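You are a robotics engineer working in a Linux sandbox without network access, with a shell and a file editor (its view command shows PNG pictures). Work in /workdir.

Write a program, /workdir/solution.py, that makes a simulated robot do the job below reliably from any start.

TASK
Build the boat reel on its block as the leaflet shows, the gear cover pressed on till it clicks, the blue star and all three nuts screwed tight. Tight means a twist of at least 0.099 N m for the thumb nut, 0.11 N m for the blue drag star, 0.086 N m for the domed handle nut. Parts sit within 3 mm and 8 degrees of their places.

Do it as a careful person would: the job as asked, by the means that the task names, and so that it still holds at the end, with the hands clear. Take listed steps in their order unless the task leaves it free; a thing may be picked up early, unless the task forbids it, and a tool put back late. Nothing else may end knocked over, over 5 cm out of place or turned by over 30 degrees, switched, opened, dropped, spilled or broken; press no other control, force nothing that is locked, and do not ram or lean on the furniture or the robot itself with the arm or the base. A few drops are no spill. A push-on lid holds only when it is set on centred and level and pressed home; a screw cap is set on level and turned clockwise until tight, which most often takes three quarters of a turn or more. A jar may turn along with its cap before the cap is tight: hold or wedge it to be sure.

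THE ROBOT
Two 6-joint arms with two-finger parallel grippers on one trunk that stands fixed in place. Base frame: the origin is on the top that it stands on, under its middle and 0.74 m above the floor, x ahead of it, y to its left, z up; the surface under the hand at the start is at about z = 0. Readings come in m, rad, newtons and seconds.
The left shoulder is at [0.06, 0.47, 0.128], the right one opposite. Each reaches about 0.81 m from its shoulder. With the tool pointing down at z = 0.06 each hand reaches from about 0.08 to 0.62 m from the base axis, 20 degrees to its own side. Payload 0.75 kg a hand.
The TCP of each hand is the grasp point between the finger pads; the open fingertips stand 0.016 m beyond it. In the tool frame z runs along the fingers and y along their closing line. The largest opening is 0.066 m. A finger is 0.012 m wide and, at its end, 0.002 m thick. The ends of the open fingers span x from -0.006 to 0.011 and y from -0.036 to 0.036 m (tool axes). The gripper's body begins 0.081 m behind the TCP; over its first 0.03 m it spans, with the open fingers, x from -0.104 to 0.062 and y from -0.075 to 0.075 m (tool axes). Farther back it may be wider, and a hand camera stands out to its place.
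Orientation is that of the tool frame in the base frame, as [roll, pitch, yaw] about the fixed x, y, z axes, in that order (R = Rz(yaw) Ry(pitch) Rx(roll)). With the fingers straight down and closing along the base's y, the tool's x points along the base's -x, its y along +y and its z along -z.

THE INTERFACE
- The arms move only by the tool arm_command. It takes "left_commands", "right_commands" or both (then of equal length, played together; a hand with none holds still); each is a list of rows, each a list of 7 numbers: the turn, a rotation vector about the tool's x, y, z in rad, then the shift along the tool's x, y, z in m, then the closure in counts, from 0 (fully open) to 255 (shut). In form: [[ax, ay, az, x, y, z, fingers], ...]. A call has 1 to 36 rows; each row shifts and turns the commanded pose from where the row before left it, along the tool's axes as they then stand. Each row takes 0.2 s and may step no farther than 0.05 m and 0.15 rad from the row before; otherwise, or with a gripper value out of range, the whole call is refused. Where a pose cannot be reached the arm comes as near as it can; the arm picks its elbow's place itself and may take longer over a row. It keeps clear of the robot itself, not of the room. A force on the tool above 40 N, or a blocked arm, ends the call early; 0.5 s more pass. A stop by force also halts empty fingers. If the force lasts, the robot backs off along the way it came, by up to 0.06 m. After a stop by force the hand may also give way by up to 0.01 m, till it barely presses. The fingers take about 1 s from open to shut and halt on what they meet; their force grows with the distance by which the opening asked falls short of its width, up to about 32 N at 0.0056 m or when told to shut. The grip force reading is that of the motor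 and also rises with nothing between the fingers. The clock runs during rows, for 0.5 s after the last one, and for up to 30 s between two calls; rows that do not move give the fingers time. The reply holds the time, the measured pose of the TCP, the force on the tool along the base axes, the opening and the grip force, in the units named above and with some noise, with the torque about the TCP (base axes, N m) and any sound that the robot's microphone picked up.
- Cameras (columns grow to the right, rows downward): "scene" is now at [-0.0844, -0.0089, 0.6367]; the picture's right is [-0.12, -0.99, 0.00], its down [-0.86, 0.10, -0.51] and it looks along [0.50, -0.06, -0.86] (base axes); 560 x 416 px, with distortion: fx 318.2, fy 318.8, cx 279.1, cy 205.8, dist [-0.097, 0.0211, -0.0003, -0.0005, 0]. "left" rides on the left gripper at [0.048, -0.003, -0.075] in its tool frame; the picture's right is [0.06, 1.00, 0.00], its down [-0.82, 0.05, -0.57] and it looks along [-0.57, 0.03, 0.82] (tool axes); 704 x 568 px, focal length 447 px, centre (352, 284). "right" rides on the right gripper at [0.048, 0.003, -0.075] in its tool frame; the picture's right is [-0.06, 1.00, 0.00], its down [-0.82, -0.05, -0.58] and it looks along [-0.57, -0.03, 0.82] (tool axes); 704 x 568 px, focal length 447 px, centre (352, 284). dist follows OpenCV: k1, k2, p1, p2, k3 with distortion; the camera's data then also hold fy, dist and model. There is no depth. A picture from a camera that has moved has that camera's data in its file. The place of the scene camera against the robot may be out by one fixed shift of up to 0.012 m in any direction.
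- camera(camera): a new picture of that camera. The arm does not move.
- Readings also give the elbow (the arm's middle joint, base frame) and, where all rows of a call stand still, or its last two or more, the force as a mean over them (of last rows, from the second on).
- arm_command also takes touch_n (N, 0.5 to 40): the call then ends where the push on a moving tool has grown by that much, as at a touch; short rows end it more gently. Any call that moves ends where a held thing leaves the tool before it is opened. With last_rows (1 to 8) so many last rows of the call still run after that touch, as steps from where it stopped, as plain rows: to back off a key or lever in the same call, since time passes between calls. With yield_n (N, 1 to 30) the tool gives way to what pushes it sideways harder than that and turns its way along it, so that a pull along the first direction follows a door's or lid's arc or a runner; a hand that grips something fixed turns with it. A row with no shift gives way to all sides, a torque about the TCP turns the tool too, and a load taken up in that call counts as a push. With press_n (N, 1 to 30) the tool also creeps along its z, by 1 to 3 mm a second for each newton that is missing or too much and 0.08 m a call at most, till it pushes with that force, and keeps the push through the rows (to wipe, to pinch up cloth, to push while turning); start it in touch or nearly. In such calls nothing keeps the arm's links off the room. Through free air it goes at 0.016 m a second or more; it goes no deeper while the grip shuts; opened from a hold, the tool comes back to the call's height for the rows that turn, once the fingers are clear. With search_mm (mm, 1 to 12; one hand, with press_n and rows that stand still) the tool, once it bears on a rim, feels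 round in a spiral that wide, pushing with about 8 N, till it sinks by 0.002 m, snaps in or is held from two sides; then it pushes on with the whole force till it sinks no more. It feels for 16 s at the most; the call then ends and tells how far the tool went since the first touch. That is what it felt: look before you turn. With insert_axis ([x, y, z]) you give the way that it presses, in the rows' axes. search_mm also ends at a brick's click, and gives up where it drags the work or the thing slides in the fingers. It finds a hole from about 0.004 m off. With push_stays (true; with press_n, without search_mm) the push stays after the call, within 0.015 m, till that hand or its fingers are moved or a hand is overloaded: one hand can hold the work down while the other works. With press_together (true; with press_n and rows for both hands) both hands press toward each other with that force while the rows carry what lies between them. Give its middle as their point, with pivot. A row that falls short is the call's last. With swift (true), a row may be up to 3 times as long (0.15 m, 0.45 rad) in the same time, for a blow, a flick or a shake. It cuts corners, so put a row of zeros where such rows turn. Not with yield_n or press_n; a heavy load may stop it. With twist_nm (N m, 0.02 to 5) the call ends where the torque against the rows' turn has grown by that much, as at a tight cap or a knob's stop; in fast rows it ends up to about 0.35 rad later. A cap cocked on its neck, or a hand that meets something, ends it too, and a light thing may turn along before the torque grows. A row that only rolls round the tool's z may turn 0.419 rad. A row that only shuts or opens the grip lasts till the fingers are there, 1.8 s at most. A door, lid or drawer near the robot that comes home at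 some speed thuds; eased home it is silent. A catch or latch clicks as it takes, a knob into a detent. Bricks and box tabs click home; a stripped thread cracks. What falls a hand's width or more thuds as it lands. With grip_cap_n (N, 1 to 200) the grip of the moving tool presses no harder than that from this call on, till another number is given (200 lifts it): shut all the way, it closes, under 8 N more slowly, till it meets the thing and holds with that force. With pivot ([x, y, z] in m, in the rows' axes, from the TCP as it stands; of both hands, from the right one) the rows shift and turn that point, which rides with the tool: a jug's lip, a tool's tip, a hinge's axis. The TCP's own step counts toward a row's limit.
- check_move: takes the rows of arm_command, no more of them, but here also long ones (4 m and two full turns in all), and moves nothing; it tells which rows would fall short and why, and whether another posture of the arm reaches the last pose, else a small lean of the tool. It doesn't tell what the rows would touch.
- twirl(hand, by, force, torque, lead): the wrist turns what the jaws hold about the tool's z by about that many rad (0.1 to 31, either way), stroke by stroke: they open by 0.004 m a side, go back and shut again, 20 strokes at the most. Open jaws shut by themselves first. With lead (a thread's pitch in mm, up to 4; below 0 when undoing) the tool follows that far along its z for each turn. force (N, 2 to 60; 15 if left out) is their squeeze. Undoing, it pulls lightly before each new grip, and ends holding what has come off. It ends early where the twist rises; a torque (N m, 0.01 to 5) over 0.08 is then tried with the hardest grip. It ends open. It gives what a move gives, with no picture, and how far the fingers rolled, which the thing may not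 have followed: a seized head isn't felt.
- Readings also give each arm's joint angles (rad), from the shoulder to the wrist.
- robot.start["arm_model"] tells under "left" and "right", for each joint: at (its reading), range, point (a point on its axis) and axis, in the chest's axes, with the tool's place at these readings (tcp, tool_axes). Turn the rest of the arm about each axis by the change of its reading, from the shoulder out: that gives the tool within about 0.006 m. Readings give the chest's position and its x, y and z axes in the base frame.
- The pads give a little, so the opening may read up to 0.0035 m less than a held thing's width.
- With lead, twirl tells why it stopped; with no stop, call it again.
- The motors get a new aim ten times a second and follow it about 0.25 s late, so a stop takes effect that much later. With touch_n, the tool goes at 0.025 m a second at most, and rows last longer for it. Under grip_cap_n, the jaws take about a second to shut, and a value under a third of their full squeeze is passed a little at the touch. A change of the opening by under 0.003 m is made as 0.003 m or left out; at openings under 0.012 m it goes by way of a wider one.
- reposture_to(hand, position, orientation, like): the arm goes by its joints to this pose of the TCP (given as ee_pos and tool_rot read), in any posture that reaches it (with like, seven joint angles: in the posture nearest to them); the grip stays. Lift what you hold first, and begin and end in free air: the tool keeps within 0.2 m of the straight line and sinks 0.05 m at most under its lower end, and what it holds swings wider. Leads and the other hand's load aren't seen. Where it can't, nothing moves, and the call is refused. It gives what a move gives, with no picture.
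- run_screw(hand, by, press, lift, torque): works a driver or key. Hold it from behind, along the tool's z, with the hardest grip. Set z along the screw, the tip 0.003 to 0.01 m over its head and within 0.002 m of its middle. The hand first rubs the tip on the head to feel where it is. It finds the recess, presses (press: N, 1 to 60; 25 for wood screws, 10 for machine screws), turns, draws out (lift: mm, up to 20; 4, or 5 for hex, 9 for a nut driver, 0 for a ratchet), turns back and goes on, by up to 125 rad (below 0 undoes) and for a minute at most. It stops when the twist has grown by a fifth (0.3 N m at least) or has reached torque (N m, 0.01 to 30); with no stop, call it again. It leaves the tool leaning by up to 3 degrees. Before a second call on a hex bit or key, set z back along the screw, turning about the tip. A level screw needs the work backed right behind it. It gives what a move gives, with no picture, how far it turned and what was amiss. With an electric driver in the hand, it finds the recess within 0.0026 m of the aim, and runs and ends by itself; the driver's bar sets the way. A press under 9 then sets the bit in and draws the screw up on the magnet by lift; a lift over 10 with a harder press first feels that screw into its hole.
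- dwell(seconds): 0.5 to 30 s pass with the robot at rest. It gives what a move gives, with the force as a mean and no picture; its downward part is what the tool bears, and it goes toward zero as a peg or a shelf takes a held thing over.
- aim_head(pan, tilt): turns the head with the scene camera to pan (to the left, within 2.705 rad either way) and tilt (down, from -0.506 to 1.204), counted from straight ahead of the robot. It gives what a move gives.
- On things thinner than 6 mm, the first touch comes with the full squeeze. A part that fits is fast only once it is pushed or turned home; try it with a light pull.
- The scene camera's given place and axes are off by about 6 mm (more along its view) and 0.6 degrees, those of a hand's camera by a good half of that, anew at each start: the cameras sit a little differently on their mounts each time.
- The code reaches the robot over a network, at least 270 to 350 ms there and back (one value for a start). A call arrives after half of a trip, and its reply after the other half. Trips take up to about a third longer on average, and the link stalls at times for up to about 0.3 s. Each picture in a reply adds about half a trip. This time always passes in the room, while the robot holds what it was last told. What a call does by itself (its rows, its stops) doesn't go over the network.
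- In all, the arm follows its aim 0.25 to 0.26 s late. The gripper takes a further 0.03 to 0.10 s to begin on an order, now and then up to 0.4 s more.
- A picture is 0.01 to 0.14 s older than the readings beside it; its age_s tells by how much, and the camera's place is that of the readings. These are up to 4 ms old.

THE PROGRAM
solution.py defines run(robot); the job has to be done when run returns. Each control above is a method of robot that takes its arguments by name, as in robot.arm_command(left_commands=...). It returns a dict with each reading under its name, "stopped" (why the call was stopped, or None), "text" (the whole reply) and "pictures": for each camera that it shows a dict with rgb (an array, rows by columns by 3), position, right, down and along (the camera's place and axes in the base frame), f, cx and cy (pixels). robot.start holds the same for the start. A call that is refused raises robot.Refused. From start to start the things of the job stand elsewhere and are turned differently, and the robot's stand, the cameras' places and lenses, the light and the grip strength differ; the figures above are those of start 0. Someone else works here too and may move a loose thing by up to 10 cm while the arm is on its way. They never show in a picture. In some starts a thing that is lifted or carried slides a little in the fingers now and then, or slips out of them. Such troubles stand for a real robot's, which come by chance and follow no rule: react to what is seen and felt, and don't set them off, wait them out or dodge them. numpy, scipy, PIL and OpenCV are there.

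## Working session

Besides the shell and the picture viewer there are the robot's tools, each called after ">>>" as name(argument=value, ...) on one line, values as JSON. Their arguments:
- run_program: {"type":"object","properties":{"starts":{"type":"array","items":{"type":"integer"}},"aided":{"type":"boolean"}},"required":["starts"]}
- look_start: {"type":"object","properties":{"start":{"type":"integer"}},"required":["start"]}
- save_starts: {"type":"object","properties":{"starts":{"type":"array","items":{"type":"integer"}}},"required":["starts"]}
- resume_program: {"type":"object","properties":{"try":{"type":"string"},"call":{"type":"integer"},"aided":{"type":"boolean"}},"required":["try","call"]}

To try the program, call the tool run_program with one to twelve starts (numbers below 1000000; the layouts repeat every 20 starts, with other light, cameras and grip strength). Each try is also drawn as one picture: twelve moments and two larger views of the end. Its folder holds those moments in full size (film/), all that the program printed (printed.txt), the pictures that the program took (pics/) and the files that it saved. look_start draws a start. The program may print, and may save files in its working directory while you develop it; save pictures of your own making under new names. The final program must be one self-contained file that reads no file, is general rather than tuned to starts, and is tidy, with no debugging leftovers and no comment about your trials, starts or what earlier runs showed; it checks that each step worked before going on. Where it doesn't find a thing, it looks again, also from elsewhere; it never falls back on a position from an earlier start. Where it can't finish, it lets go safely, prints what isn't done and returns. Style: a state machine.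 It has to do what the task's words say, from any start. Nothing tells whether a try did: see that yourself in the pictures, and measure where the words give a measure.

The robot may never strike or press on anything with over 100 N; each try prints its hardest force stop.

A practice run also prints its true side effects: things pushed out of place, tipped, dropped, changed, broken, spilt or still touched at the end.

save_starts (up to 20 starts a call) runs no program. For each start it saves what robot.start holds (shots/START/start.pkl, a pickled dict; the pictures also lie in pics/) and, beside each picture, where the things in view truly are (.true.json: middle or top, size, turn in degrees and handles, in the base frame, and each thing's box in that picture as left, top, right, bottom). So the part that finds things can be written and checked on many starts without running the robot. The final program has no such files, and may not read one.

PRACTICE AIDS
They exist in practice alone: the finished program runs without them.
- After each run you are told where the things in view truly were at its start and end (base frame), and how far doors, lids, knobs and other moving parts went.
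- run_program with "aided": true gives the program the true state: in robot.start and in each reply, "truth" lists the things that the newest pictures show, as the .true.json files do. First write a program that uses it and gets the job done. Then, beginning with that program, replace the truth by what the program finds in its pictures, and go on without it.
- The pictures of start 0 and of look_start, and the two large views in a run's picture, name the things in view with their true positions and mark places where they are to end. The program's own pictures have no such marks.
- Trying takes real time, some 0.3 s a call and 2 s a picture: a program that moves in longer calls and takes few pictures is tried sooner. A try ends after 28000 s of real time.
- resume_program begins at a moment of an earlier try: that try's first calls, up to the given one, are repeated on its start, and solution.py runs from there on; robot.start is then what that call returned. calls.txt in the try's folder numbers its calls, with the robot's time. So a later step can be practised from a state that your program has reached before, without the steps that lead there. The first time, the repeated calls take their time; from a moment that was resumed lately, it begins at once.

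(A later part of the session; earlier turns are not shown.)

View /workdir/pics/m1.png

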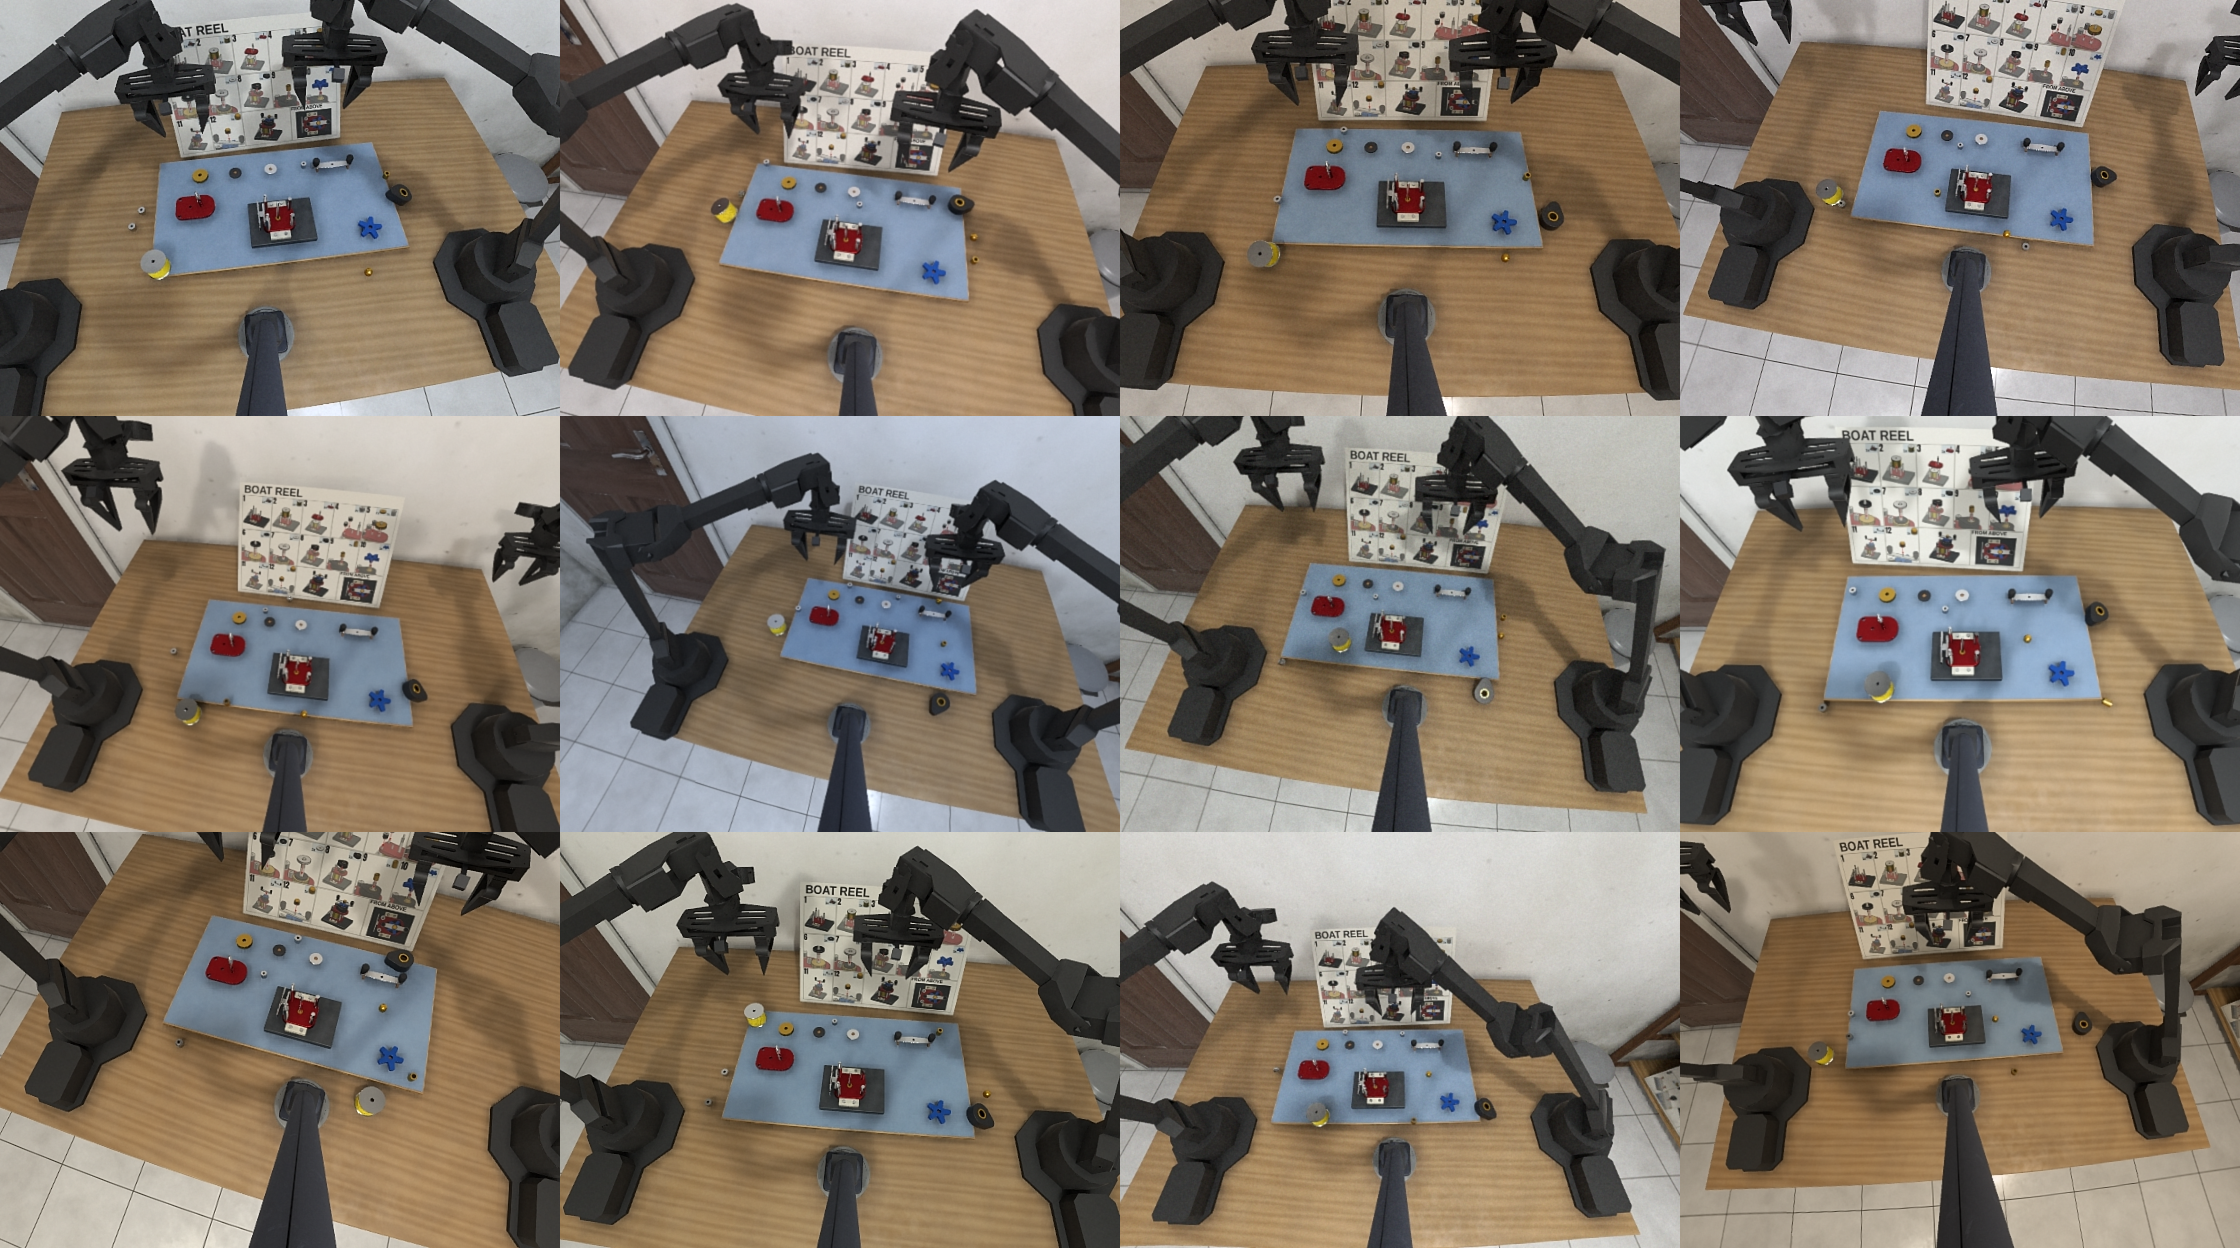

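```bash
cd /workdir; mkdir -p tools; cat > tools/truth.py <<'E'
import json
def things(s):
    out=[]
    for c in ('scene','left','right'):
        for t in json.load(open(f'/workdir/shots/{s}/pics/000_{c}.true.json'))['things']:
            if not any(o['name']==t['name'] and o['centre']==t['centre'] for o in out): out.append(t)
    return out
E
python3 -c "
import sys; sys.path.insert(0,'tools')
from truth import things
for nm in ['side plate','spool','pinion','sleeve','thumb','cover','domed','leaflet']:
    print('==',nm)
    for s in range(20):
        T=things(s)
        sp=[t for t in T if t['name']=='side plate'][0]['centre']
        b=(round(sp[0],3),round(sp[1]-0.178,3))
        for t in T:
            if nm in t['name']: print('  %2d'%s,t['centre'],'rel',[round(t['centre'][0]-b[0],3),round(t['centre'][1]-b[1],3)],'yaw',t['yaw'],'tilt',t['tilt'],t['foot_top_z'])
"
```

```text
== side plate
   0 [0.29, 0.128, 0.053] rel [0.0, 0.178] yaw -90.0 tilt 0 [0.021, 0.085]
   1 [0.29, 0.228, 0.053] rel [0.0, 0.178] yaw -90.0 tilt 0 [0.021, 0.085]
   2 [0.29, 0.178, 0.053] rel [0.0, 0.178] yaw -90.0 tilt 0 [0.021, 0.085]
   3 [0.24, 0.178, 0.053] rel [0.0, 0.178] yaw -90.0 tilt 0 [0.021, 0.085]
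   4 [0.24, 0.178, 0.053] rel [0.0, 0.178] yaw -90.0 tilt 0 [0.021, 0.085]
   5 [0.29, 0.128, 0.053] rel [0.0, 0.178] yaw -90.0 tilt 0 [0.021, 0.085]
   6 [0.24, 0.228, 0.053] rel [0.0, 0.178] yaw -90.0 tilt 0 [0.021, 0.085]
   7 [0.24, 0.178, 0.053] rel [0.0, 0.178] yaw -90.0 tilt 0 [0.021, 0.085]
   8 [0.24, 0.228, 0.053] rel [0.0, 0.178] yaw -90.0 tilt 0 [0.021, 0.085]
   9 [0.24, 0.178, 0.053] rel [0.0, 0.178] yaw -90.0 tilt 0 [0.021, 0.085]
  10 [0.24, 0.228, 0.053] rel [0.0, 0.178] yaw -90.0 tilt 0 [0.021, 0.085]
  11 [0.24, 0.178, 0.053] rel [0.0, 0.178] yaw -90.0 tilt 0 [0.021, 0.085]
  12 [0.24, 0.178, 0.053] rel [0.0, 0.178] yaw -90.0 tilt 0 [0.021, 0.085]
  13 [0.24, 0.178, 0.053] rel [0.0, 0.178] yaw -90.0 tilt 0 [0.021, 0.085]
  14 [0.24, 0.228, 0.053] rel [0.0, 0.178] yaw -90.0 tilt 0 [0.021, 0.085]
  15 [0.24, 0.178, 0.053] rel [0.0, 0.178] yaw -90.0 tilt 0 [0.021, 0.085]
  16 [0.24, 0.178, 0.053] rel [0.0, 0.178] yaw -90.0 tilt 0 [0.021, 0.085]
  17 [0.29, 0.128, 0.053] rel [0.0, 0.178] yaw -90.0 tilt 0 [0.021, 0.085]
  18 [0.24, 0.178, 0.053] rel [0.0, 0.178] yaw -90.0 tilt 0 [0.021, 0.085]
  19 [0.34, 0.178, 0.053] rel [0.0, 0.178] yaw -90.0 tilt 0 [0.021, 0.085]
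== spool
   0 [0.159, 0.206, 0.034] rel [-0.131, 0.256] yaw 8.0 tilt 0 [0.014, 0.054]
   1 [0.269, 0.352, 0.026] rel [-0.021, 0.302] yaw 131.0 tilt 18 [-0.003, 0.056]
   2 [0.113, 0.278, 0.026] rel [-0.177, 0.278] yaw -108.0 tilt 18 [-0.002, 0.055]
   3 [0.141, 0.334, 0.02] rel [-0.099, 0.334] yaw 88.0 tilt 0 [0.0, 0.04]
   4 [0.062, 0.232, 0.02] rel [-0.178, 0.232] yaw 111.0 tilt 0 [0.0, 0.04]
   5 [0.234, 0.262, 0.02] rel [-0.056, 0.312] yaw 136.0 tilt 0 [0.0, 0.04]
   6 [0.145, 0.175, 0.034] rel [-0.095, 0.125] yaw -90.0 tilt 0 [0.014, 0.054]
   7 [0.111, 0.158, 0.034] rel [-0.129, 0.158] yaw 142.0 tilt 0 [0.014, 0.054]
   8 [0.045, -0.122, 0.02] rel [-0.195, -0.172] yaw 92.0 tilt 0 [0.0, 0.04]
   9 [0.356, 0.252, 0.034] rel [0.116, 0.252] yaw 134.0 tilt 0 [0.014, 0.054]
  10 [0.108, 0.193, 0.034] rel [-0.132, 0.143] yaw -117.0 tilt 0 [0.014, 0.054]
  11 [0.133, 0.336, 0.02] rel [-0.107, 0.336] yaw 53.0 tilt 0 [0.0, 0.04]
  12 [0.124, 0.303, 0.02] rel [-0.116, 0.303] yaw 165.0 tilt 0 [0.0, 0.04]
  13 [0.119, 0.318, 0.02] rel [-0.121, 0.318] yaw -23.0 tilt 0 [0.0, 0.04]
  14 [0.259, 0.352, 0.026] rel [0.019, 0.302] yaw 162.0 tilt 18 [-0.002, 0.055]
  15 [0.162, 0.246, 0.034] rel [-0.078, 0.246] yaw 59.0 tilt 0 [0.014, 0.054]
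  16 [0.055, 0.227, 0.02] rel [-0.185, 0.227] yaw 65.0 tilt 0 [0.0, 0.04]
  17 [0.219, 0.265, 0.02] rel [-0.071, 0.315] yaw 118.0 tilt 0 [0.0, 0.04]
  18 [0.162, 0.272, 0.034] rel [-0.078, 0.272] yaw -154.0 tilt 0 [0.014, 0.054]
  19 [0.459, 0.234, 0.034] rel [0.119, 0.234] yaw -146.0 tilt 0 [0.014, 0.054]
== pinion
   0 [0.379, -0.131, 0.021] rel [0.089, -0.081] yaw 68.0 tilt 0 [0.014, 0.027]
   1 [0.339, 0.032, 0.021] rel [0.049, -0.018] yaw 171.0 tilt 0 [0.014, 0.027]
   2 [0.356, -0.069, 0.021] rel [0.066, -0.069] yaw -148.0 tilt 0 [0.014, 0.027]
   3 [0.3, 0.049, 0.021] rel [0.06, 0.049] yaw 58.0 tilt 0 [0.014, 0.027]
   4 [0.362, 0.102, 0.021] rel [0.122, 0.102] yaw 124.0 tilt 0 [0.014, 0.027]
   5 [0.412, -0.086, 0.021] rel [0.122, -0.036] yaw -72.0 tilt 0 [0.014, 0.027]
   6 [0.285, 0.107, 0.021] rel [0.045, 0.057] yaw 125.0 tilt 0 [0.014, 0.027]
   7 [0.289, 0.037, 0.021] rel [0.049, 0.037] yaw -51.0 tilt 0 [0.014, 0.027]
   8 [0.255, 0.15, 0.021] rel [0.015, 0.1] yaw -90.0 tilt 0 [0.014, 0.027]
   9 [0.36, 0.049, 0.021] rel [0.12, 0.049] yaw 8.0 tilt 0 [0.014, 0.027]
  10 [0.365, -0.026, 0.021] rel [0.125, -0.076] yaw -38.0 tilt 0 [0.014, 0.027]
  11 [0.271, -0.048, 0.021] rel [0.031, -0.048] yaw -103.0 tilt 0 [0.014, 0.027]
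  12 [0.266, 0.012, 0.021] rel [0.026, 0.012] yaw 18.0 tilt 0 [0.014, 0.027]
  13 [0.279, 0.072, 0.021] rel [0.039, 0.072] yaw 127.0 tilt 0 [0.014, 0.027]
  14 [0.308, 0.093, 0.021] rel [0.068, 0.043] yaw -72.0 tilt 0 [0.014, 0.027]
  15 [0.329, -0.075, 0.021] rel [0.089, -0.075] yaw -158.0 tilt 0 [0.014, 0.027]
  16 [0.279, 0.097, 0.021] rel [0.039, 0.097] yaw -105.0 tilt 0 [0.014, 0.027]
  17 [0.302, -0.044, 0.021] rel [0.012, 0.006] yaw -164.0 tilt 0 [0.014, 0.027]
  18 [0.343, -0.069, 0.021] rel [0.103, -0.069] yaw -68.0 tilt 0 [0.014, 0.027]
  19 [0.42, -0.06, 0.021] rel [0.08, -0.06] yaw 94.0 tilt 0 [0.014, 0.027]
== sleeve
   0 [0.324, -0.324, 0.022] rel [0.034, -0.274] yaw -74.0 tilt 0 [0.014, 0.03]
   1 [0.238, -0.244, 0.008] rel [-0.052, -0.294] yaw 63.0 tilt 0 [0.0, 0.016]
   2 [0.303, -0.262, 0.022] rel [0.013, -0.262] yaw -141.0 tilt 0 [0.014, 0.03]
   3 [0.169, 0.085, 0.022] rel [-0.071, 0.085] yaw 119.0 tilt 0 [0.014, 0.03]
   4 [0.095, 0.15, 0.022] rel [-0.145, 0.15] yaw -58.0 tilt 0 [0.014, 0.03]
   5 [0.272, -0.231, 0.022] rel [-0.018, -0.181] yaw -118.0 tilt 0 [0.014, 0.03]
   6 [0.267, -0.246, 0.008] rel [0.027, -0.296] yaw 61.0 tilt 0 [0.0, 0.016]
   7 [0.085, -0.285, 0.007] rel [-0.155, -0.285] yaw -27.0 tilt 90 [-0.003, 0.016]
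   8 [0.114, -0.195, 0.022] rel [-0.126, -0.245] yaw 120.0 tilt 0 [0.014, 0.03]
   9 [0.351, -0.218, 0.022] rel [0.111, -0.218] yaw 159.0 tilt 0 [0.014, 0.03]
  10 [0.094, -0.049, 0.022] rel [-0.146, -0.099] yaw -100.0 tilt 0 [0.014, 0.03]
  11 [0.053, -0.142, 0.008] rel [-0.187, -0.142] yaw -76.0 tilt 0 [0.0, 0.016]
  12 [0.366, -0.224, 0.022] rel [0.126, -0.224] yaw -129.0 tilt 0 [0.014, 0.03]
  13 [0.397, -0.097, 0.008] rel [0.157, -0.097] yaw 11.0 tilt 0 [0.0, 0.016]
  14 [0.162, 0.138, 0.022] rel [-0.078, 0.088] yaw -105.0 tilt 0 [0.014, 0.03]
  15 [0.253, -0.227, 0.022] rel [0.013, -0.227] yaw 160.0 tilt 0 [0.014, 0.03]
  16 [0.383, -0.188, 0.022] rel [0.143, -0.188] yaw -153.0 tilt 0 [0.014, 0.03]
  17 [0.422, -0.279, 0.022] rel [0.132, -0.229] yaw 142.0 tilt 0 [0.014, 0.03]
  18 [0.321, -0.222, 0.022] rel [0.081, -0.222] yaw -114.0 tilt 0 [0.014, 0.03]
  19 [0.194, -0.065, 0.022] rel [-0.146, -0.065] yaw 0.0 tilt 0 [0.014, 0.03]
== thumb
   0 [0.305, 0.257, 0.008] rel [0.015, 0.307] yaw -80.0 tilt 0 [0.0, 0.015]
   0 [0.265, 0.275, 0.008] rel [-0.025, 0.325] yaw -56.0 tilt 0 [0.0, 0.015]
   1 [0.336, 0.335, 0.007] rel [0.046, 0.285] yaw 180.0 tilt 90 [-0.003, 0.018]
   1 [0.435, 0.295, 0.022] rel [0.145, 0.245] yaw -167.0 tilt 0 [0.014, 0.029]
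   2 [0.234, 0.274, 0.022] rel [-0.056, 0.274] yaw -179.0 tilt 0 [0.014, 0.029]
   2 [0.423, 0.152, 0.022] rel [0.133, 0.152] yaw -40.0 tilt 0 [0.014, 0.029]
   3 [0.072, -0.122, 0.008] rel [-0.168, -0.122] yaw -120.0 tilt 0 [0.0, 0.015]
   3 [0.12, 0.303, 0.008] rel [-0.12, 0.303] yaw -149.0 tilt 180 [0.0, 0.015]
   4 [0.21, 0.321, 0.008] rel [-0.03, 0.321] yaw 101.0 tilt 0 [0.0, 0.015]
   4 [0.423, 0.04, 0.008] rel [0.183, 0.04] yaw 64.0 tilt 180 [0.0, 0.015]
   5 [0.3, 0.215, 0.022] rel [0.01, 0.265] yaw 178.0 tilt 0 [0.014, 0.029]
   5 [0.426, 0.076, 0.022] rel [0.136, 0.126] yaw -134.0 tilt 0 [0.014, 0.029]
   6 [0.276, 0.309, 0.022] rel [0.036, 0.259] yaw 153.0 tilt 0 [0.014, 0.029]
   6 [0.08, 0.319, 0.007] rel [-0.16, 0.269] yaw -88.0 tilt 90 [-0.003, 0.018]
   7 [0.338, 0.249, 0.022] rel [0.098, 0.249] yaw -150.0 tilt 0 [0.014, 0.029]
   7 [0.074, 0.272, 0.008] rel [-0.166, 0.272] yaw -29.0 tilt 0 [0.0, 0.015]
   8 [0.366, 0.102, 0.022] rel [0.126, 0.052] yaw -37.0 tilt 0 [0.014, 0.029]
   8 [0.059, 0.273, 0.008] rel [-0.181, 0.223] yaw 66.0 tilt 180 [0.0, 0.015]
   9 [0.124, 0.314, 0.008] rel [-0.116, 0.314] yaw -153.0 tilt 0 [0.0, 0.015]
   9 [0.201, 0.297, 0.008] rel [-0.039, 0.297] yaw -128.0 tilt 0 [0.0, 0.015]
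  10 [0.249, 0.348, 0.007] rel [0.009, 0.298] yaw -180.0 tilt 90 [-0.003, 0.018]
  10 [0.371, 0.153, 0.022] rel [0.131, 0.103] yaw -162.0 tilt 0 [0.014, 0.029]
  11 [0.171, 0.264, 0.022] rel [-0.069, 0.264] yaw -13.0 tilt 0 [0.014, 0.029]
  11 [0.236, 0.264, 0.022] rel [-0.004, 0.264] yaw 97.0 tilt 0 [0.014, 0.029]
  12 [0.246, 0.286, 0.007] rel [0.006, 0.286] yaw 0.0 tilt 90 [-0.003, 0.018]
  12 [0.335, 0.218, 0.022] rel [0.095, 0.218] yaw -2.0 tilt 0 [0.014, 0.029]
  13 [0.137, 0.157, 0.022] rel [-0.103, 0.157] yaw 97.0 tilt 0 [0.014, 0.029]
  13 [0.377, 0.12, 0.022] rel [0.137, 0.12] yaw -165.0 tilt 0 [0.014, 0.029]
  14 [0.061, 0.295, 0.008] rel [-0.179, 0.245] yaw -4.0 tilt 0 [0.0, 0.015]
  14 [0.383, 0.299, 0.022] rel [0.143, 0.249] yaw -67.0 tilt 0 [0.014, 0.029]
  15 [0.075, 0.198, 0.008] rel [-0.165, 0.198] yaw 16.0 tilt 0 [0.0, 0.015]
  15 [0.098, 0.29, 0.008] rel [-0.142, 0.29] yaw 88.0 tilt 0 [0.0, 0.015]
  16 [0.319, 0.242, 0.022] rel [0.079, 0.242] yaw 117.0 tilt 0 [0.014, 0.029]
  16 [0.299, 0.21, 0.022] rel [0.059, 0.21] yaw 80.0 tilt 0 [0.014, 0.029]
  17 [0.152, 0.009, 0.022] rel [-0.138, 0.059] yaw -33.0 tilt 0 [0.014, 0.029]
  17 [0.158, 0.181, 0.022] rel [-0.132, 0.231] yaw -112.0 tilt 0 [0.014, 0.029]
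  18 [0.103, 0.077, 0.022] rel [-0.137, 0.077] yaw 121.0 tilt 0 [0.014, 0.029]
  18 [0.138, 0.214, 0.022] rel [-0.102, 0.214] yaw 91.0 tilt 0 [0.014, 0.029]
  19 [0.314, 0.304, 0.008] rel [-0.026, 0.304] yaw 124.0 tilt 0 [0.0, 0.015]
  19 [0.18, 0.164, 0.007] rel [-0.16, 0.164] yaw -90.0 tilt 90 [-0.003, 0.018]
== cover
   0 [0.267, -0.337, 0.021] rel [-0.023, -0.287] yaw -90.0 tilt 22 [0.0, 0.042]
   1 [0.375, -0.216, 0.025] rel [0.085, -0.266] yaw 93.0 tilt 0 [0.014, 0.036]
   2 [0.213, -0.305, 0.011] rel [-0.077, -0.305] yaw 161.0 tilt 0 [0.0, 0.022]
   3 [0.263, -0.303, 0.018] rel [0.023, -0.303] yaw 103.0 tilt 14 [-0.001, 0.037]
   4 [0.171, -0.283, 0.022] rel [-0.069, -0.283] yaw 62.0 tilt 25 [-0.003, 0.048]
   5 [0.096, -0.22, 0.011] rel [-0.194, -0.17] yaw -29.0 tilt 0 [0.0, 0.022]
   6 [0.061, -0.182, 0.018] rel [-0.179, -0.232] yaw 175.0 tilt 14 [0.0, 0.036]
   7 [0.277, -0.295, 0.019] rel [0.037, -0.295] yaw -40.0 tilt 18 [-0.003, 0.041]
   8 [0.374, -0.132, 0.025] rel [0.134, -0.182] yaw -85.0 tilt 0 [0.014, 0.036]
   9 [0.135, -0.288, 0.02] rel [-0.105, -0.288] yaw 54.0 tilt 22 [-0.004, 0.045]
  10 [0.12, -0.241, 0.02] rel [-0.12, -0.291] yaw 43.0 tilt 22 [-0.005, 0.044]
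  11 [0.166, -0.342, 0.011] rel [-0.074, -0.342] yaw 174.0 tilt 0 [0.0, 0.022]
  12 [0.257, -0.287, 0.021] rel [0.017, -0.287] yaw 90.0 tilt 21 [0.0, 0.042]
  13 [0.217, -0.332, 0.011] rel [-0.023, -0.332] yaw 64.0 tilt 0 [0.0, 0.022]
  14 [0.149, -0.27, 0.011] rel [-0.091, -0.32] yaw 58.0 tilt 0 [0.0, 0.022]
  15 [0.158, -0.319, 0.011] rel [-0.082, -0.319] yaw 133.0 tilt 0 [0.0, 0.022]
  16 [0.293, -0.289, 0.02] rel [0.053, -0.289] yaw -170.0 tilt 23 [-0.001, 0.042]
  17 [0.321, -0.365, 0.011] rel [0.031, -0.315] yaw 92.0 tilt 0 [0.0, 0.022]
  18 [0.051, -0.175, 0.011] rel [-0.189, -0.175] yaw -35.0 tilt 0 [0.0, 0.022]
  19 [0.388, -0.302, 0.018] rel [0.048, -0.302] yaw 98.0 tilt 15 [-0.001, 0.037]
== domed
   0 [0.1, -0.223, 0.007] rel [-0.19, -0.173] yaw -4.0 tilt 0 [0.0, 0.014]
   1 [0.3, -0.248, 0.007] rel [0.01, -0.298] yaw 158.0 tilt 0 [0.0, 0.014]
   2 [0.122, -0.196, 0.007] rel [-0.168, -0.196] yaw 45.0 tilt 0 [0.0, 0.014]
   3 [0.093, -0.078, 0.021] rel [-0.147, -0.078] yaw -177.0 tilt 0 [0.014, 0.028]
   4 [0.091, -0.026, 0.021] rel [-0.149, -0.026] yaw -139.0 tilt 0 [0.014, 0.028]
   5 [0.428, -0.219, 0.021] rel [0.138, -0.169] yaw 153.0 tilt 0 [0.014, 0.028]
   6 [0.213, -0.237, 0.007] rel [-0.027, -0.287] yaw -130.0 tilt 0 [0.0, 0.014]
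   7 [0.219, -0.137, 0.021] rel [-0.021, -0.137] yaw -18.0 tilt 0 [0.014, 0.028]
   8 [0.248, -0.115, 0.021] rel [0.008, -0.165] yaw -156.0 tilt 0 [0.014, 0.028]
   9 [0.197, -0.32, 0.007] rel [-0.043, -0.32] yaw 60.0 tilt 0 [0.0, 0.014]
  10 [0.226, -0.098, 0.021] rel [-0.014, -0.148] yaw 46.0 tilt 0 [0.014, 0.028]
  11 [0.193, -0.111, 0.021] rel [-0.047, -0.111] yaw -99.0 tilt 0 [0.014, 0.028]
  12 [0.162, -0.292, 0.007] rel [-0.078, -0.292] yaw -4.0 tilt 0 [0.0, 0.014]
  13 [0.153, -0.342, 0.007] rel [-0.087, -0.342] yaw 0.0 tilt 0 [0.0, 0.014]
  14 [0.303, -0.219, 0.021] rel [0.063, -0.269] yaw 135.0 tilt 0 [0.014, 0.028]
  15 [0.362, -0.162, 0.021] rel [0.122, -0.162] yaw -11.0 tilt 0 [0.014, 0.028]
  16 [0.266, -0.122, 0.021] rel [0.026, -0.122] yaw -85.0 tilt 0 [0.014, 0.028]
  17 [0.331, -0.269, 0.021] rel [0.041, -0.219] yaw 146.0 tilt 0 [0.014, 0.028]
  18 [0.4, -0.033, 0.007] rel [0.16, -0.033] yaw -156.0 tilt 0 [0.0, 0.014]
  19 [0.284, -0.14, 0.021] rel [-0.056, -0.14] yaw -158.0 tilt 0 [0.014, 0.028]
== leaflet
   0 [0.56, -0.033, 0.133] rel [0.27, 0.017] yaw -88.0 tilt 0 [0.0, 0.265]
   1 [0.565, 0.049, 0.133] rel [0.275, -0.001] yaw -88.0 tilt 0 [0.0, 0.265]
   2 [0.572, 0.016, 0.133] rel [0.282, 0.016] yaw -89.0 tilt 0 [0.0, 0.265]
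   3 [0.518, -0.056, 0.133] rel [0.278, -0.056] yaw -93.0 tilt 0 [0.0, 0.265]
   5 [0.561, -0.103, 0.133] rel [0.271, -0.053] yaw -91.0 tilt 0 [0.0, 0.265]
   6 [0.51, -0.001, 0.133] rel [0.27, -0.051] yaw -90.0 tilt 0 [0.0, 0.265]
   7 [0.518, 0.056, 0.133] rel [0.278, 0.056] yaw -94.0 tilt 0 [0.0, 0.265]
   8 [0.52, 0.047, 0.133] rel [0.28, -0.003] yaw -89.0 tilt 0 [0.0, 0.265]
   9 [0.525, -0.061, 0.133] rel [0.285, -0.061] yaw -92.0 tilt 0 [0.0, 0.265]
  10 [0.51, 0.025, 0.133] rel [0.27, -0.025] yaw -88.0 tilt 0 [0.0, 0.265]
  11 [0.527, 0.044, 0.133] rel [0.287, 0.044] yaw -89.0 tilt 0 [0.0, 0.265]
  12 [0.521, -0.061, 0.133] rel [0.281, -0.061] yaw -87.0 tilt 0 [0.0, 0.265]
  13 [0.529, -0.017, 0.133] rel [0.289, -0.017] yaw -91.0 tilt 0 [0.0, 0.265]
  15 [0.523, -0.067, 0.133] rel [0.283, -0.067] yaw -88.0 tilt 0 [0.0, 0.265]
  16 [0.528, 0.034, 0.133] rel [0.288, 0.034] yaw -90.0 tilt 0 [0.0, 0.265]
  17 [0.574, -0.028, 0.133] rel [0.284, 0.022] yaw -91.0 tilt 0 [0.0, 0.265]
  18 [0.52, 0.0, 0.133] rel [0.28, 0.0] yaw -90.0 tilt 0 [0.0, 0.265]
  19 [0.61, -0.006, 0.133] rel [0.27, -0.006] yaw -90.0 tilt 0 [0.0, 0.265]
```

```bash
cd /workdir; cat > solution.py <<'E'
import numpy as np, pickle, os, sys, time
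from scipy.spatial.transform import Rotation as Ro
def R_of(r,h): return Ro.from_euler('xyz',r[h+'_tool_rot']).as_matrix()
DOWN=np.diag([-1.,1,-1])
def Rz(a): return Ro.from_rotvec([0,0,a]).as_matrix()
def Ry(a): return Ro.from_rotvec([0,a,0]).as_matrix()
def rows_to(p0,R0,p1,R1,g,step=0.04):
    rv=Ro.from_matrix(R0.T@R1).as_rotvec()
    n=max(1,int(np.ceil(max(np.linalg.norm(p1-p0)/step,np.linalg.norm(rv)/0.14))))
    rows=[];R=R0
    for i in range(n):
        rows.append(list(rv/n)+list(R.T@(p1-p0)/n)+[g]); R=R@Ro.from_rotvec(rv/n).as_matrix()
    return [[float(x) for x in r] for r in rows]
def run(robot):
    print(os.getcwd(), sys.version, os.listdir('.'), [m for m in dir(robot) if not m.startswith('_')])
    S={'r':robot.start}
    print(robot.start.keys())
    def go(h,p,R,g=0):
        r=S['r']; t=time.time()
        r=robot.arm_command(**{h+'_commands':rows_to(np.array(r[h+'_ee_pos']),R_of(r,h),np.array(p),R,g)})
        S['r']=r
        print('go',h,p,'->',r[h+'_ee_pos'],np.degrees(Ro.from_matrix(R_of(r,h)@R.T).as_rotvec()).round(1),r[h+'_ft_force'],r['t'],r['stopped'],list(r.get('pictures',{})),round(time.time()-t,1))
        return r
    def pic(h):
        t=time.time(); r=robot.camera(camera=h); print('pic',round(time.time()-t,1),r.get('t'));return r
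    r=go('right',[0.25,-0.35,0.27],DOWN)
    print(r['text']); print(r.keys())
    Rl=Ry(-0.35)@DOWN
    for z,x in ((0.29,0.54),(0.21,0.485),(0.13,0.43)):
        for y in (0.10,-0.03,-0.16):
            go('left',[x,y,z],Rl)
            r=pic('left')
    print(r['text'], r.keys())
    go('left',[0.3,0.1,0.25],DOWN)
    print(robot.check_move(left_commands=[[0,0,0,0,0,0.1,0]]))
E
```

```text
(no output)
```

>>> run_program(starts=[0], aided=true)

```text
start 0: the program ran to its end; ended at 21 s after 21 calls; force stops 0; side effects: none; picture: runs/003_start0/film.png
truly, at the start (base frame, m): spool with yellow line middle [0.159, 0.206, 0.034], turned 8.0 degrees; side plate middle [0.29, 0.128, 0.053], turned -90.0 degrees; steel pinion middle [0.379, -0.131, 0.021], turned 68.0 degrees; brass main gear middle [0.38, 0.12, 0.019], turned -90.0 degrees; black drag disc middle [0.375, 0.035, 0.023], turned -90.0 degrees; steel drag disc middle [0.375, -0.05, 0.023], turned -90.0 degrees; brass spacer sleeve middle [0.324, -0.324, 0.022], turned -74.0 degrees; crank handle middle [0.37, -0.2, 0.034], turned -90.0 degrees; thumb nut middle [0.305, 0.257, 0.008], turned -80.0 degrees; thumb nut middle [0.265, 0.275, 0.008], turned -56.0 degrees; black gear cover middle [0.267, -0.337, 0.021], turned -90.0 degrees; blue drag star middle [0.19, -0.246, 0.026], turned -90.0 degrees; domed handle nut middle [0.1, -0.223, 0.007], turned -4.0 degrees; boat reel frame middle [0.23, -0.058, 0.061], turned -90.0 degrees; boat reel board middle [0.29, -0.05, 0.013], turned -90.0 degrees; boat reel leaflet middle [0.56, -0.033, 0.133], turned -88.0 degrees
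truly, at the end (base frame, m): spool with yellow line middle [0.159, 0.206, 0.034], turned 8.0 degrees; side plate middle [0.29, 0.128, 0.053], turned -90.0 degrees; steel pinion middle [0.379, -0.131, 0.021], turned 68.0 degrees; brass main gear middle [0.38, 0.12, 0.019], turned -90.0 degrees; black drag disc middle [0.375, 0.035, 0.023], turned -90.0 degrees; steel drag disc middle [0.375, -0.05, 0.023], turned -90.0 degrees; brass spacer sleeve middle [0.324, -0.324, 0.022], turned -74.0 degrees; crank handle middle [0.37, -0.2, 0.034], turned -90.0 degrees; thumb nut middle [0.305, 0.257, 0.008], turned -80.0 degrees; thumb nut middle [0.265, 0.275, 0.008], turned -56.0 degrees; black gear cover middle [0.267, -0.337, 0.021], turned -90.0 degrees; blue drag star middle [0.19, -0.246, 0.026], turned -90.0 degrees; domed handle nut middle [0.1, -0.223, 0.007], turned -4.0 degrees; boat reel frame middle [0.23, -0.058, 0.061], turned -90.0 degrees; boat reel board middle [0.29, -0.05, 0.013], turned -90.0 degrees; boat reel leaflet middle [0.56, -0.033, 0.133], turned -88.0 degrees
0974, 0.2436] [ 0.5 -0.3 -0.2] [9.2, -13.6, 5.0] 20.7 None [] 2.0
{'stopped': None, 'text': 'every row is in reach', 'every row is in reach': '', 'truth': [{'name': 'spool with yellow line', 'centre': [0.159, 0.206, 0.034], 'size': [0.049, 0.049, 0.04], 'yaw': 8.0, 'tilt': 0, 'foot_top_z': [0.014, 0.054]}, {'name': 'side plate', 'centre': [0.29, 0.128, 0.053], 'size': [0.086, 0.057, 0.064], 'yaw': -90.0, 'tilt': 0, 'foot_top_z': [0.021, 0.085]}, {'name': 'steel pinion', 'centre': [0.379, -0.131, 0.021], 'size': [0.013, 0.013, 0.013], 'yaw': 68.0, 'tilt': 0, 'foot_top_z': [0.014, 0.027]}, {'name': 'brass main gear', 'centre': [0.38, 0.12, 0.019], 'size': [0.036, 0.036, 0.009], 'yaw': -90.0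, 'tilt': 0, 'foot_top_z': [0.014, 0.023]}, {'name': 'black drag disc', 'centre': [0.375, 0.035, 0.023], 'size': [0.03, 0.03, 0.004], 'yaw': -90.0, 'tilt': 0, 'foot_top_z': [0.021, 0.025]}, {'name': 'steel drag disc', 'centre': [0.375, -0.05, 0.023], 'size': [0.03, 0.03, 0.004], 'yaw': -90.0, 'tilt': 0, 'foot_top_z': [0.021, 0.025]}, {'name': 'brass spacer sleeve', 'centre': [0.324, -0.324, 0.022], 'size': [0.014, 0.014, 0.016], 'yaw': -74.0, 'tilt': 0, 'foot_top_z': [0.014, 0.03]}, {'name': 'crank handle', 'centre': [0.37, -0.2, 0.034], 'size': [0.098, 0.017, 0.026], 'yaw': -90.0, 'tilt': 0, 'foot_top_z': [0.021, 0.048]}, {'name': 'thumb nut', 'centre': [0.305, 0.257, 0.008], 'size': [0.016, 0.016, 0.015], 'yaw': -80.0, 'tilt': 0, 'foot_top_z': [0.0, 0.015]}, {'name': 'thumb nut', 'centre': [0.265, 0.275, 0.008], 'size': [0.016, 0.016, 0.015], 'yaw': -56.0, 'tilt': 0, 'foot_top_z': [0.0, 0.015]}, {'name': 'black gear cover', 'centre': [0.267, -0.337, 0.021], 'size': [0.06, 0.047, 0.022], 'yaw': -90.0, 'tilt': 22, 'foot_top_z': [0.0, 0.042]}, {'name': 'blue drag star', 'centre': [0.19, -0.246, 0.026], 'size': [0.049, 0.051, 0.009], 'yaw': -90.0, 'tilt': 0, 'foot_top_z': [0.021, 0.03]}, {'name': 'domed handle nut', 'centre': [0.1, -0.223, 0.007], 'size': [0.016, 0.016, 0.014], 'yaw': -4.0, 'tilt': 0, 'foot_top_z': [0.0, 0.014]}, {'name': 'boat reel frame', 'centre': [0.23, -0.058, 0.061], 'size': [0.14, 0.104, 0.093], 'yaw': -90.0, 'tilt': 0, 'foot_top_z': [0.014, 0.107]}, {'name': 'boat reel board', 'centre': [0.29, -0.05, 0.013], 'size': [0.55, 0.3, 0.025], 'yaw': -90.0, 'tilt': 0, 'foot_top_z': [0.0, 0.025]}, {'name': 'boat reel leaflet', 'centre': [0.56, -0.033, 0.133], 'size': [0.42, 0.193, 0.265], 'yaw': -88.0, 'tilt': 0, 'foot_top_z': [0.0, 0.265]}], 'pictures': {}}
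```

```bash
cd /workdir/runs/003_start0; ls . pics film; cut -c1-900 printed.txt | head -80; cat calls.txt | cut -c1-200 | head
```

```text
.:
calls.txt
film
film.png
pics
printed.txt
solution.py

film:
00_0s.png
01_0s.png
02_5s.png
03_5s.png
04_5s.png
05_11s.png
06_11s.png
07_17s.png
08_17s.png
09_17s.png
10_21s.png
11_21s.png

pics:
000_left.json
000_left.png
000_right.json
000_right.png
000_scene.json
000_scene.png
003_left.json
003_left.png
006_left.json
006_left.png
008_left.json
008_left.png
010_left.json
010_left.png
013_left.json
013_left.png
015_left.json
015_left.png
017_left.json
017_left.png
020_left.json
020_left.png
022_left.json
022_left.png
/workdir/runs/003_start0 3.13.15 (main, Aug  5 2026, 12:25:43) [GCC 15.3.0] ['.link', 'solution.py', 'printed.txt', 'pics'] ['Refused', 'start']
dict_keys(['stopped', 'text', 't', 'left_ee_pos', 'left_tool_rot', 'left_ft_force', 'left_moment', 'left_finger_gap', 'left_finger_force', 'left_joint angles', 'left_elbow', 'right_ee_pos', 'right_tool_rot', 'right_ft_force', 'right_moment', 'right_finger_gap', 'right_finger_force', 'right_joint angles', 'right_elbow', 'chest position', 'chest axes', 'head pan, tilt', 'truth', 'pictures', 'arm_model'])
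go right [0.25, -0.35, 0.27] -> [0.2515, -0.3484, 0.2707] [ 0.5 -0.4 -0. ] [5.3, 3.1, 3.1] 1.9 None [] 1.5
t: 1.9
left_ee_pos: [0.335, 0.1113, 0.2323]
left_tool_rot: [3.131, -0.007, 3.136]
left_ft_force: [5.4, -6.1, 4.6]
left_moment: [0.24, 0.23, 0.0]
left_finger_gap: 0.066
left_finger_force: 0.0
left_joint angles: [0.918, 0.346, 0.0, 1.086, 0.0, 1.724, 0.911]
left_elbow: [0.1561, 0.3452, 0.39]
right_ee_pos: [0.2515, -0.3484, 0.2707]
right_tool_rot: [3.133, 0.007, 3.141]
right_ft_force: [5.3, 3.1, 3.1]
right_moment: [0.12, -0.3, -0.04]
right_finger_gap: 0.066
right_finger_force: 0.0
right_joint angles: [0.562, -0.433, 0.0, 1.854, 0.005, 1.712, 0.562]
right_elbow: [-0.001, -0.508, 0.425]
right joints allow a turn about the tool's z of: [2.443, -3.491]
chest position: [-0.0, 0.0001, 0.128]
chest axes: [[1.0, 0.0, 0.0], [0.0, 1.0, 0.0], [0.0, 0.0, 1.0]]
head pan, tilt: [-0.115, 1.04]
dict_keys(['stopped', 'text', 't', 'left_ee_pos', 'left_tool_rot', 'left_ft_force', 'left_moment', 'left_finger_gap', 'left_finger_force', 'left_joint angles', 'left_elbow', 'right_ee_pos', 'right_tool_rot', 'right_ft_force', 'right_moment', 'right_finger_gap', 'right_finger_force', 'right_joint angles', 'right_elbow', "right joints allow a turn about the tool's z of", 'chest position', 'chest axes', 'head pan, tilt', 'truth', 'pictures'])
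go left [0.54, 0.1, 0.29] -> [0.4468, 0.1061, 0.2676] [-0.2  9.1  0. ] [-3.7, 4.1, -0.7] 3.7 None [] 1.5
pic 1.3 None
go left [0.54, -0.03, 0.29] -> [0.4475, 0.1054, 0.2648] [-0.   9.2  0. ] [-6.4, 7.0, -3.5] 5.3 None [] 0.9
pic 1.5 None
go left [0.54, -0.16, 0.29] -> [0.4475, 0.1047, 0.2651] [0.1 9.2 0.1] [-4.1, 5.8, -0.6] 6.8 None [] 0.9
pic 1.1 None
go left [0.485, 0.1, 0.21] -> [0.4849, 0.098, 0.1964] [ 1.   1.  -0.4] [9.4, -9.8, 2.5] 8.8 None [] 1.1
pic 1.1 None
go left [0.485, -0.03, 0.21] -> [0.4845, 0.0598, 0.2138] [-0.6 -0.5 -0.1] [-5.9, 5.6, -1.5] 10.5 None [] 1.1
pic 1.5 None
go left [0.485, -0.16, 0.21] -> [0.4845, 0.0599, 0.2122] [-0.4 -0.5  0.1] [-3.5, 4.9, 0.1] 12.1 None [] 0.9
pic 1.2 None
go left [0.43, 0.1, 0.13] -> [0.4303, 0.0997, 0.1201] [ 0.7  0.7 -0.1] [11.4, -13.9, -0.2] 14.3 None [] 1.4
pic 1.1 None
go left [0.43, -0.03, 0.13] -> [0.4299, -0.0195, 0.1401] [-0.7 -0.7 -0.2] [-4.0, 7.3, -0.3] 16.6 None [] 1.5
pic 1.5 None
go left [0.43, -0.16, 0.13] -> [0.4301, -0.0194, 0.1402] [-0.6 -0.9  0.1] [-4.7, 8.3, -0.4] 18.1 None [] 1.0
pic 1.2 None
taken dict_keys(['stopped', 'text', 'taken', 'truth', 'pictures'])
go left [0.3, 0.1, 0.25] -> [0.301, 0.0974, 0.2436] [ 0.5 -0.3 -0.2] [9.2, -13.6, 5.0] 20.7 None [] 2.0
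{'stopped': None, 'text': 'every row is in reach', 'every row is in reach': '', 'truth': [{'name': 'spool with yellow line', 'centre': [0.159, 0.206, 0.034], 'size': [0.049, 0.049, 0.04], 'yaw': 8.0, 'tilt': 0, 'foot_top_z': [0.014, 0.054]}, {'name': 'side plate', 'centre': [0.29, 0.128, 0.053], 'size': [0.086, 0.057, 0.064], 'yaw': -90.0, 'tilt': 0, 'foot_top_z': [0.021, 0.085]}, {'name': 'steel pinion', 'centre': [0.379, -0.131, 0.021], 'size': [0.013, 0.013, 0.013], 'yaw': 68.0, 'tilt': 0, 'foot_top_z': [0.014, 0.027]}, {'name': 'brass main gear', 'centre': [0.38, 0.12, 0.019], 'size': [0.036, 0.036, 0.009], 'yaw': -90.0, 'tilt': 0, 'foot_top_z': [0.014, 0.023]}, {'name': 'black drag disc', 'centre': [0.375, 0.035, 0.023], 'size': [0.03, 0.03, 0.004], 'yaw': -90.0, 'tilt': 0, 'foot_top_z': [0.021, 0.025]}, {'name': 'steel drag disc', 'centre': [0.375, -0.05, 0.023], 'size': [0.03, 0.0
1 1.9 s arm_command
2 3.7 s arm_command
3 4.1 s camera
4 5.3 s arm_command
5 5.6 s camera
6 6.8 s arm_command
7 7.1 s camera
8 8.8 s arm_command
9 9.1 s camera
10 10.5 s arm_command
```

View /workdir/runs/003_start0/film.png

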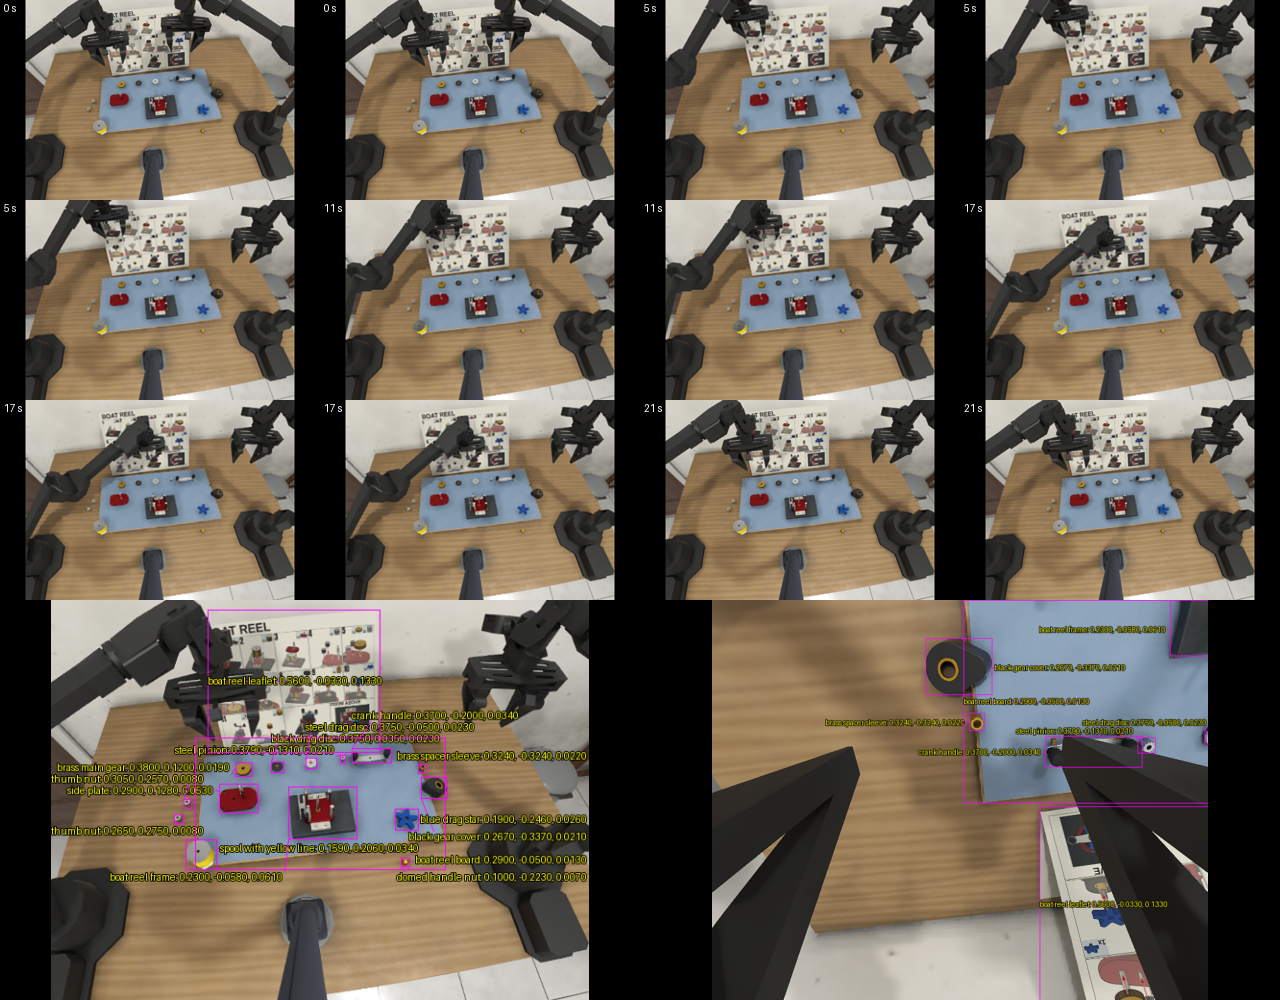

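```bash
cd /workdir; cat > tools/mont.py <<'E'
import sys
from PIL import Image, ImageDraw
# mont.py out cols scale rot files...
out,cols,sc,rot=sys.argv[1],int(sys.argv[2]),float(sys.argv[3]),int(sys.argv[4]); fs=sys.argv[5:]
ims=[]
for f in fs:
    im=Image.open(f).convert('RGB')
    if rot: im=im.rotate(rot)
    im=im.resize((int(im.width*sc),int(im.height*sc)),Image.LANCZOS)
    ImageDraw.Draw(im).text((3,3),'/'.join(f.split('/')[-3:]),fill=(255,255,0)); ims.append(im)
w=max(i.width for i in ims);h=max(i.height for i in ims)
W=Image.new('RGB',(w*cols,h*((len(ims)+cols-1)//cols)))
for k,i in enumerate(ims): W.paste(i,((k%cols)*w,(k//cols)*h))
W.save(out)
E
P=runs/003_start0/pics; python3 tools/mont.py pics/m.png 2 1.2 180 $P/003_left.png $P/010_left.png $P/013_left.png $P/020_left.png
```

```text
(no output)
```

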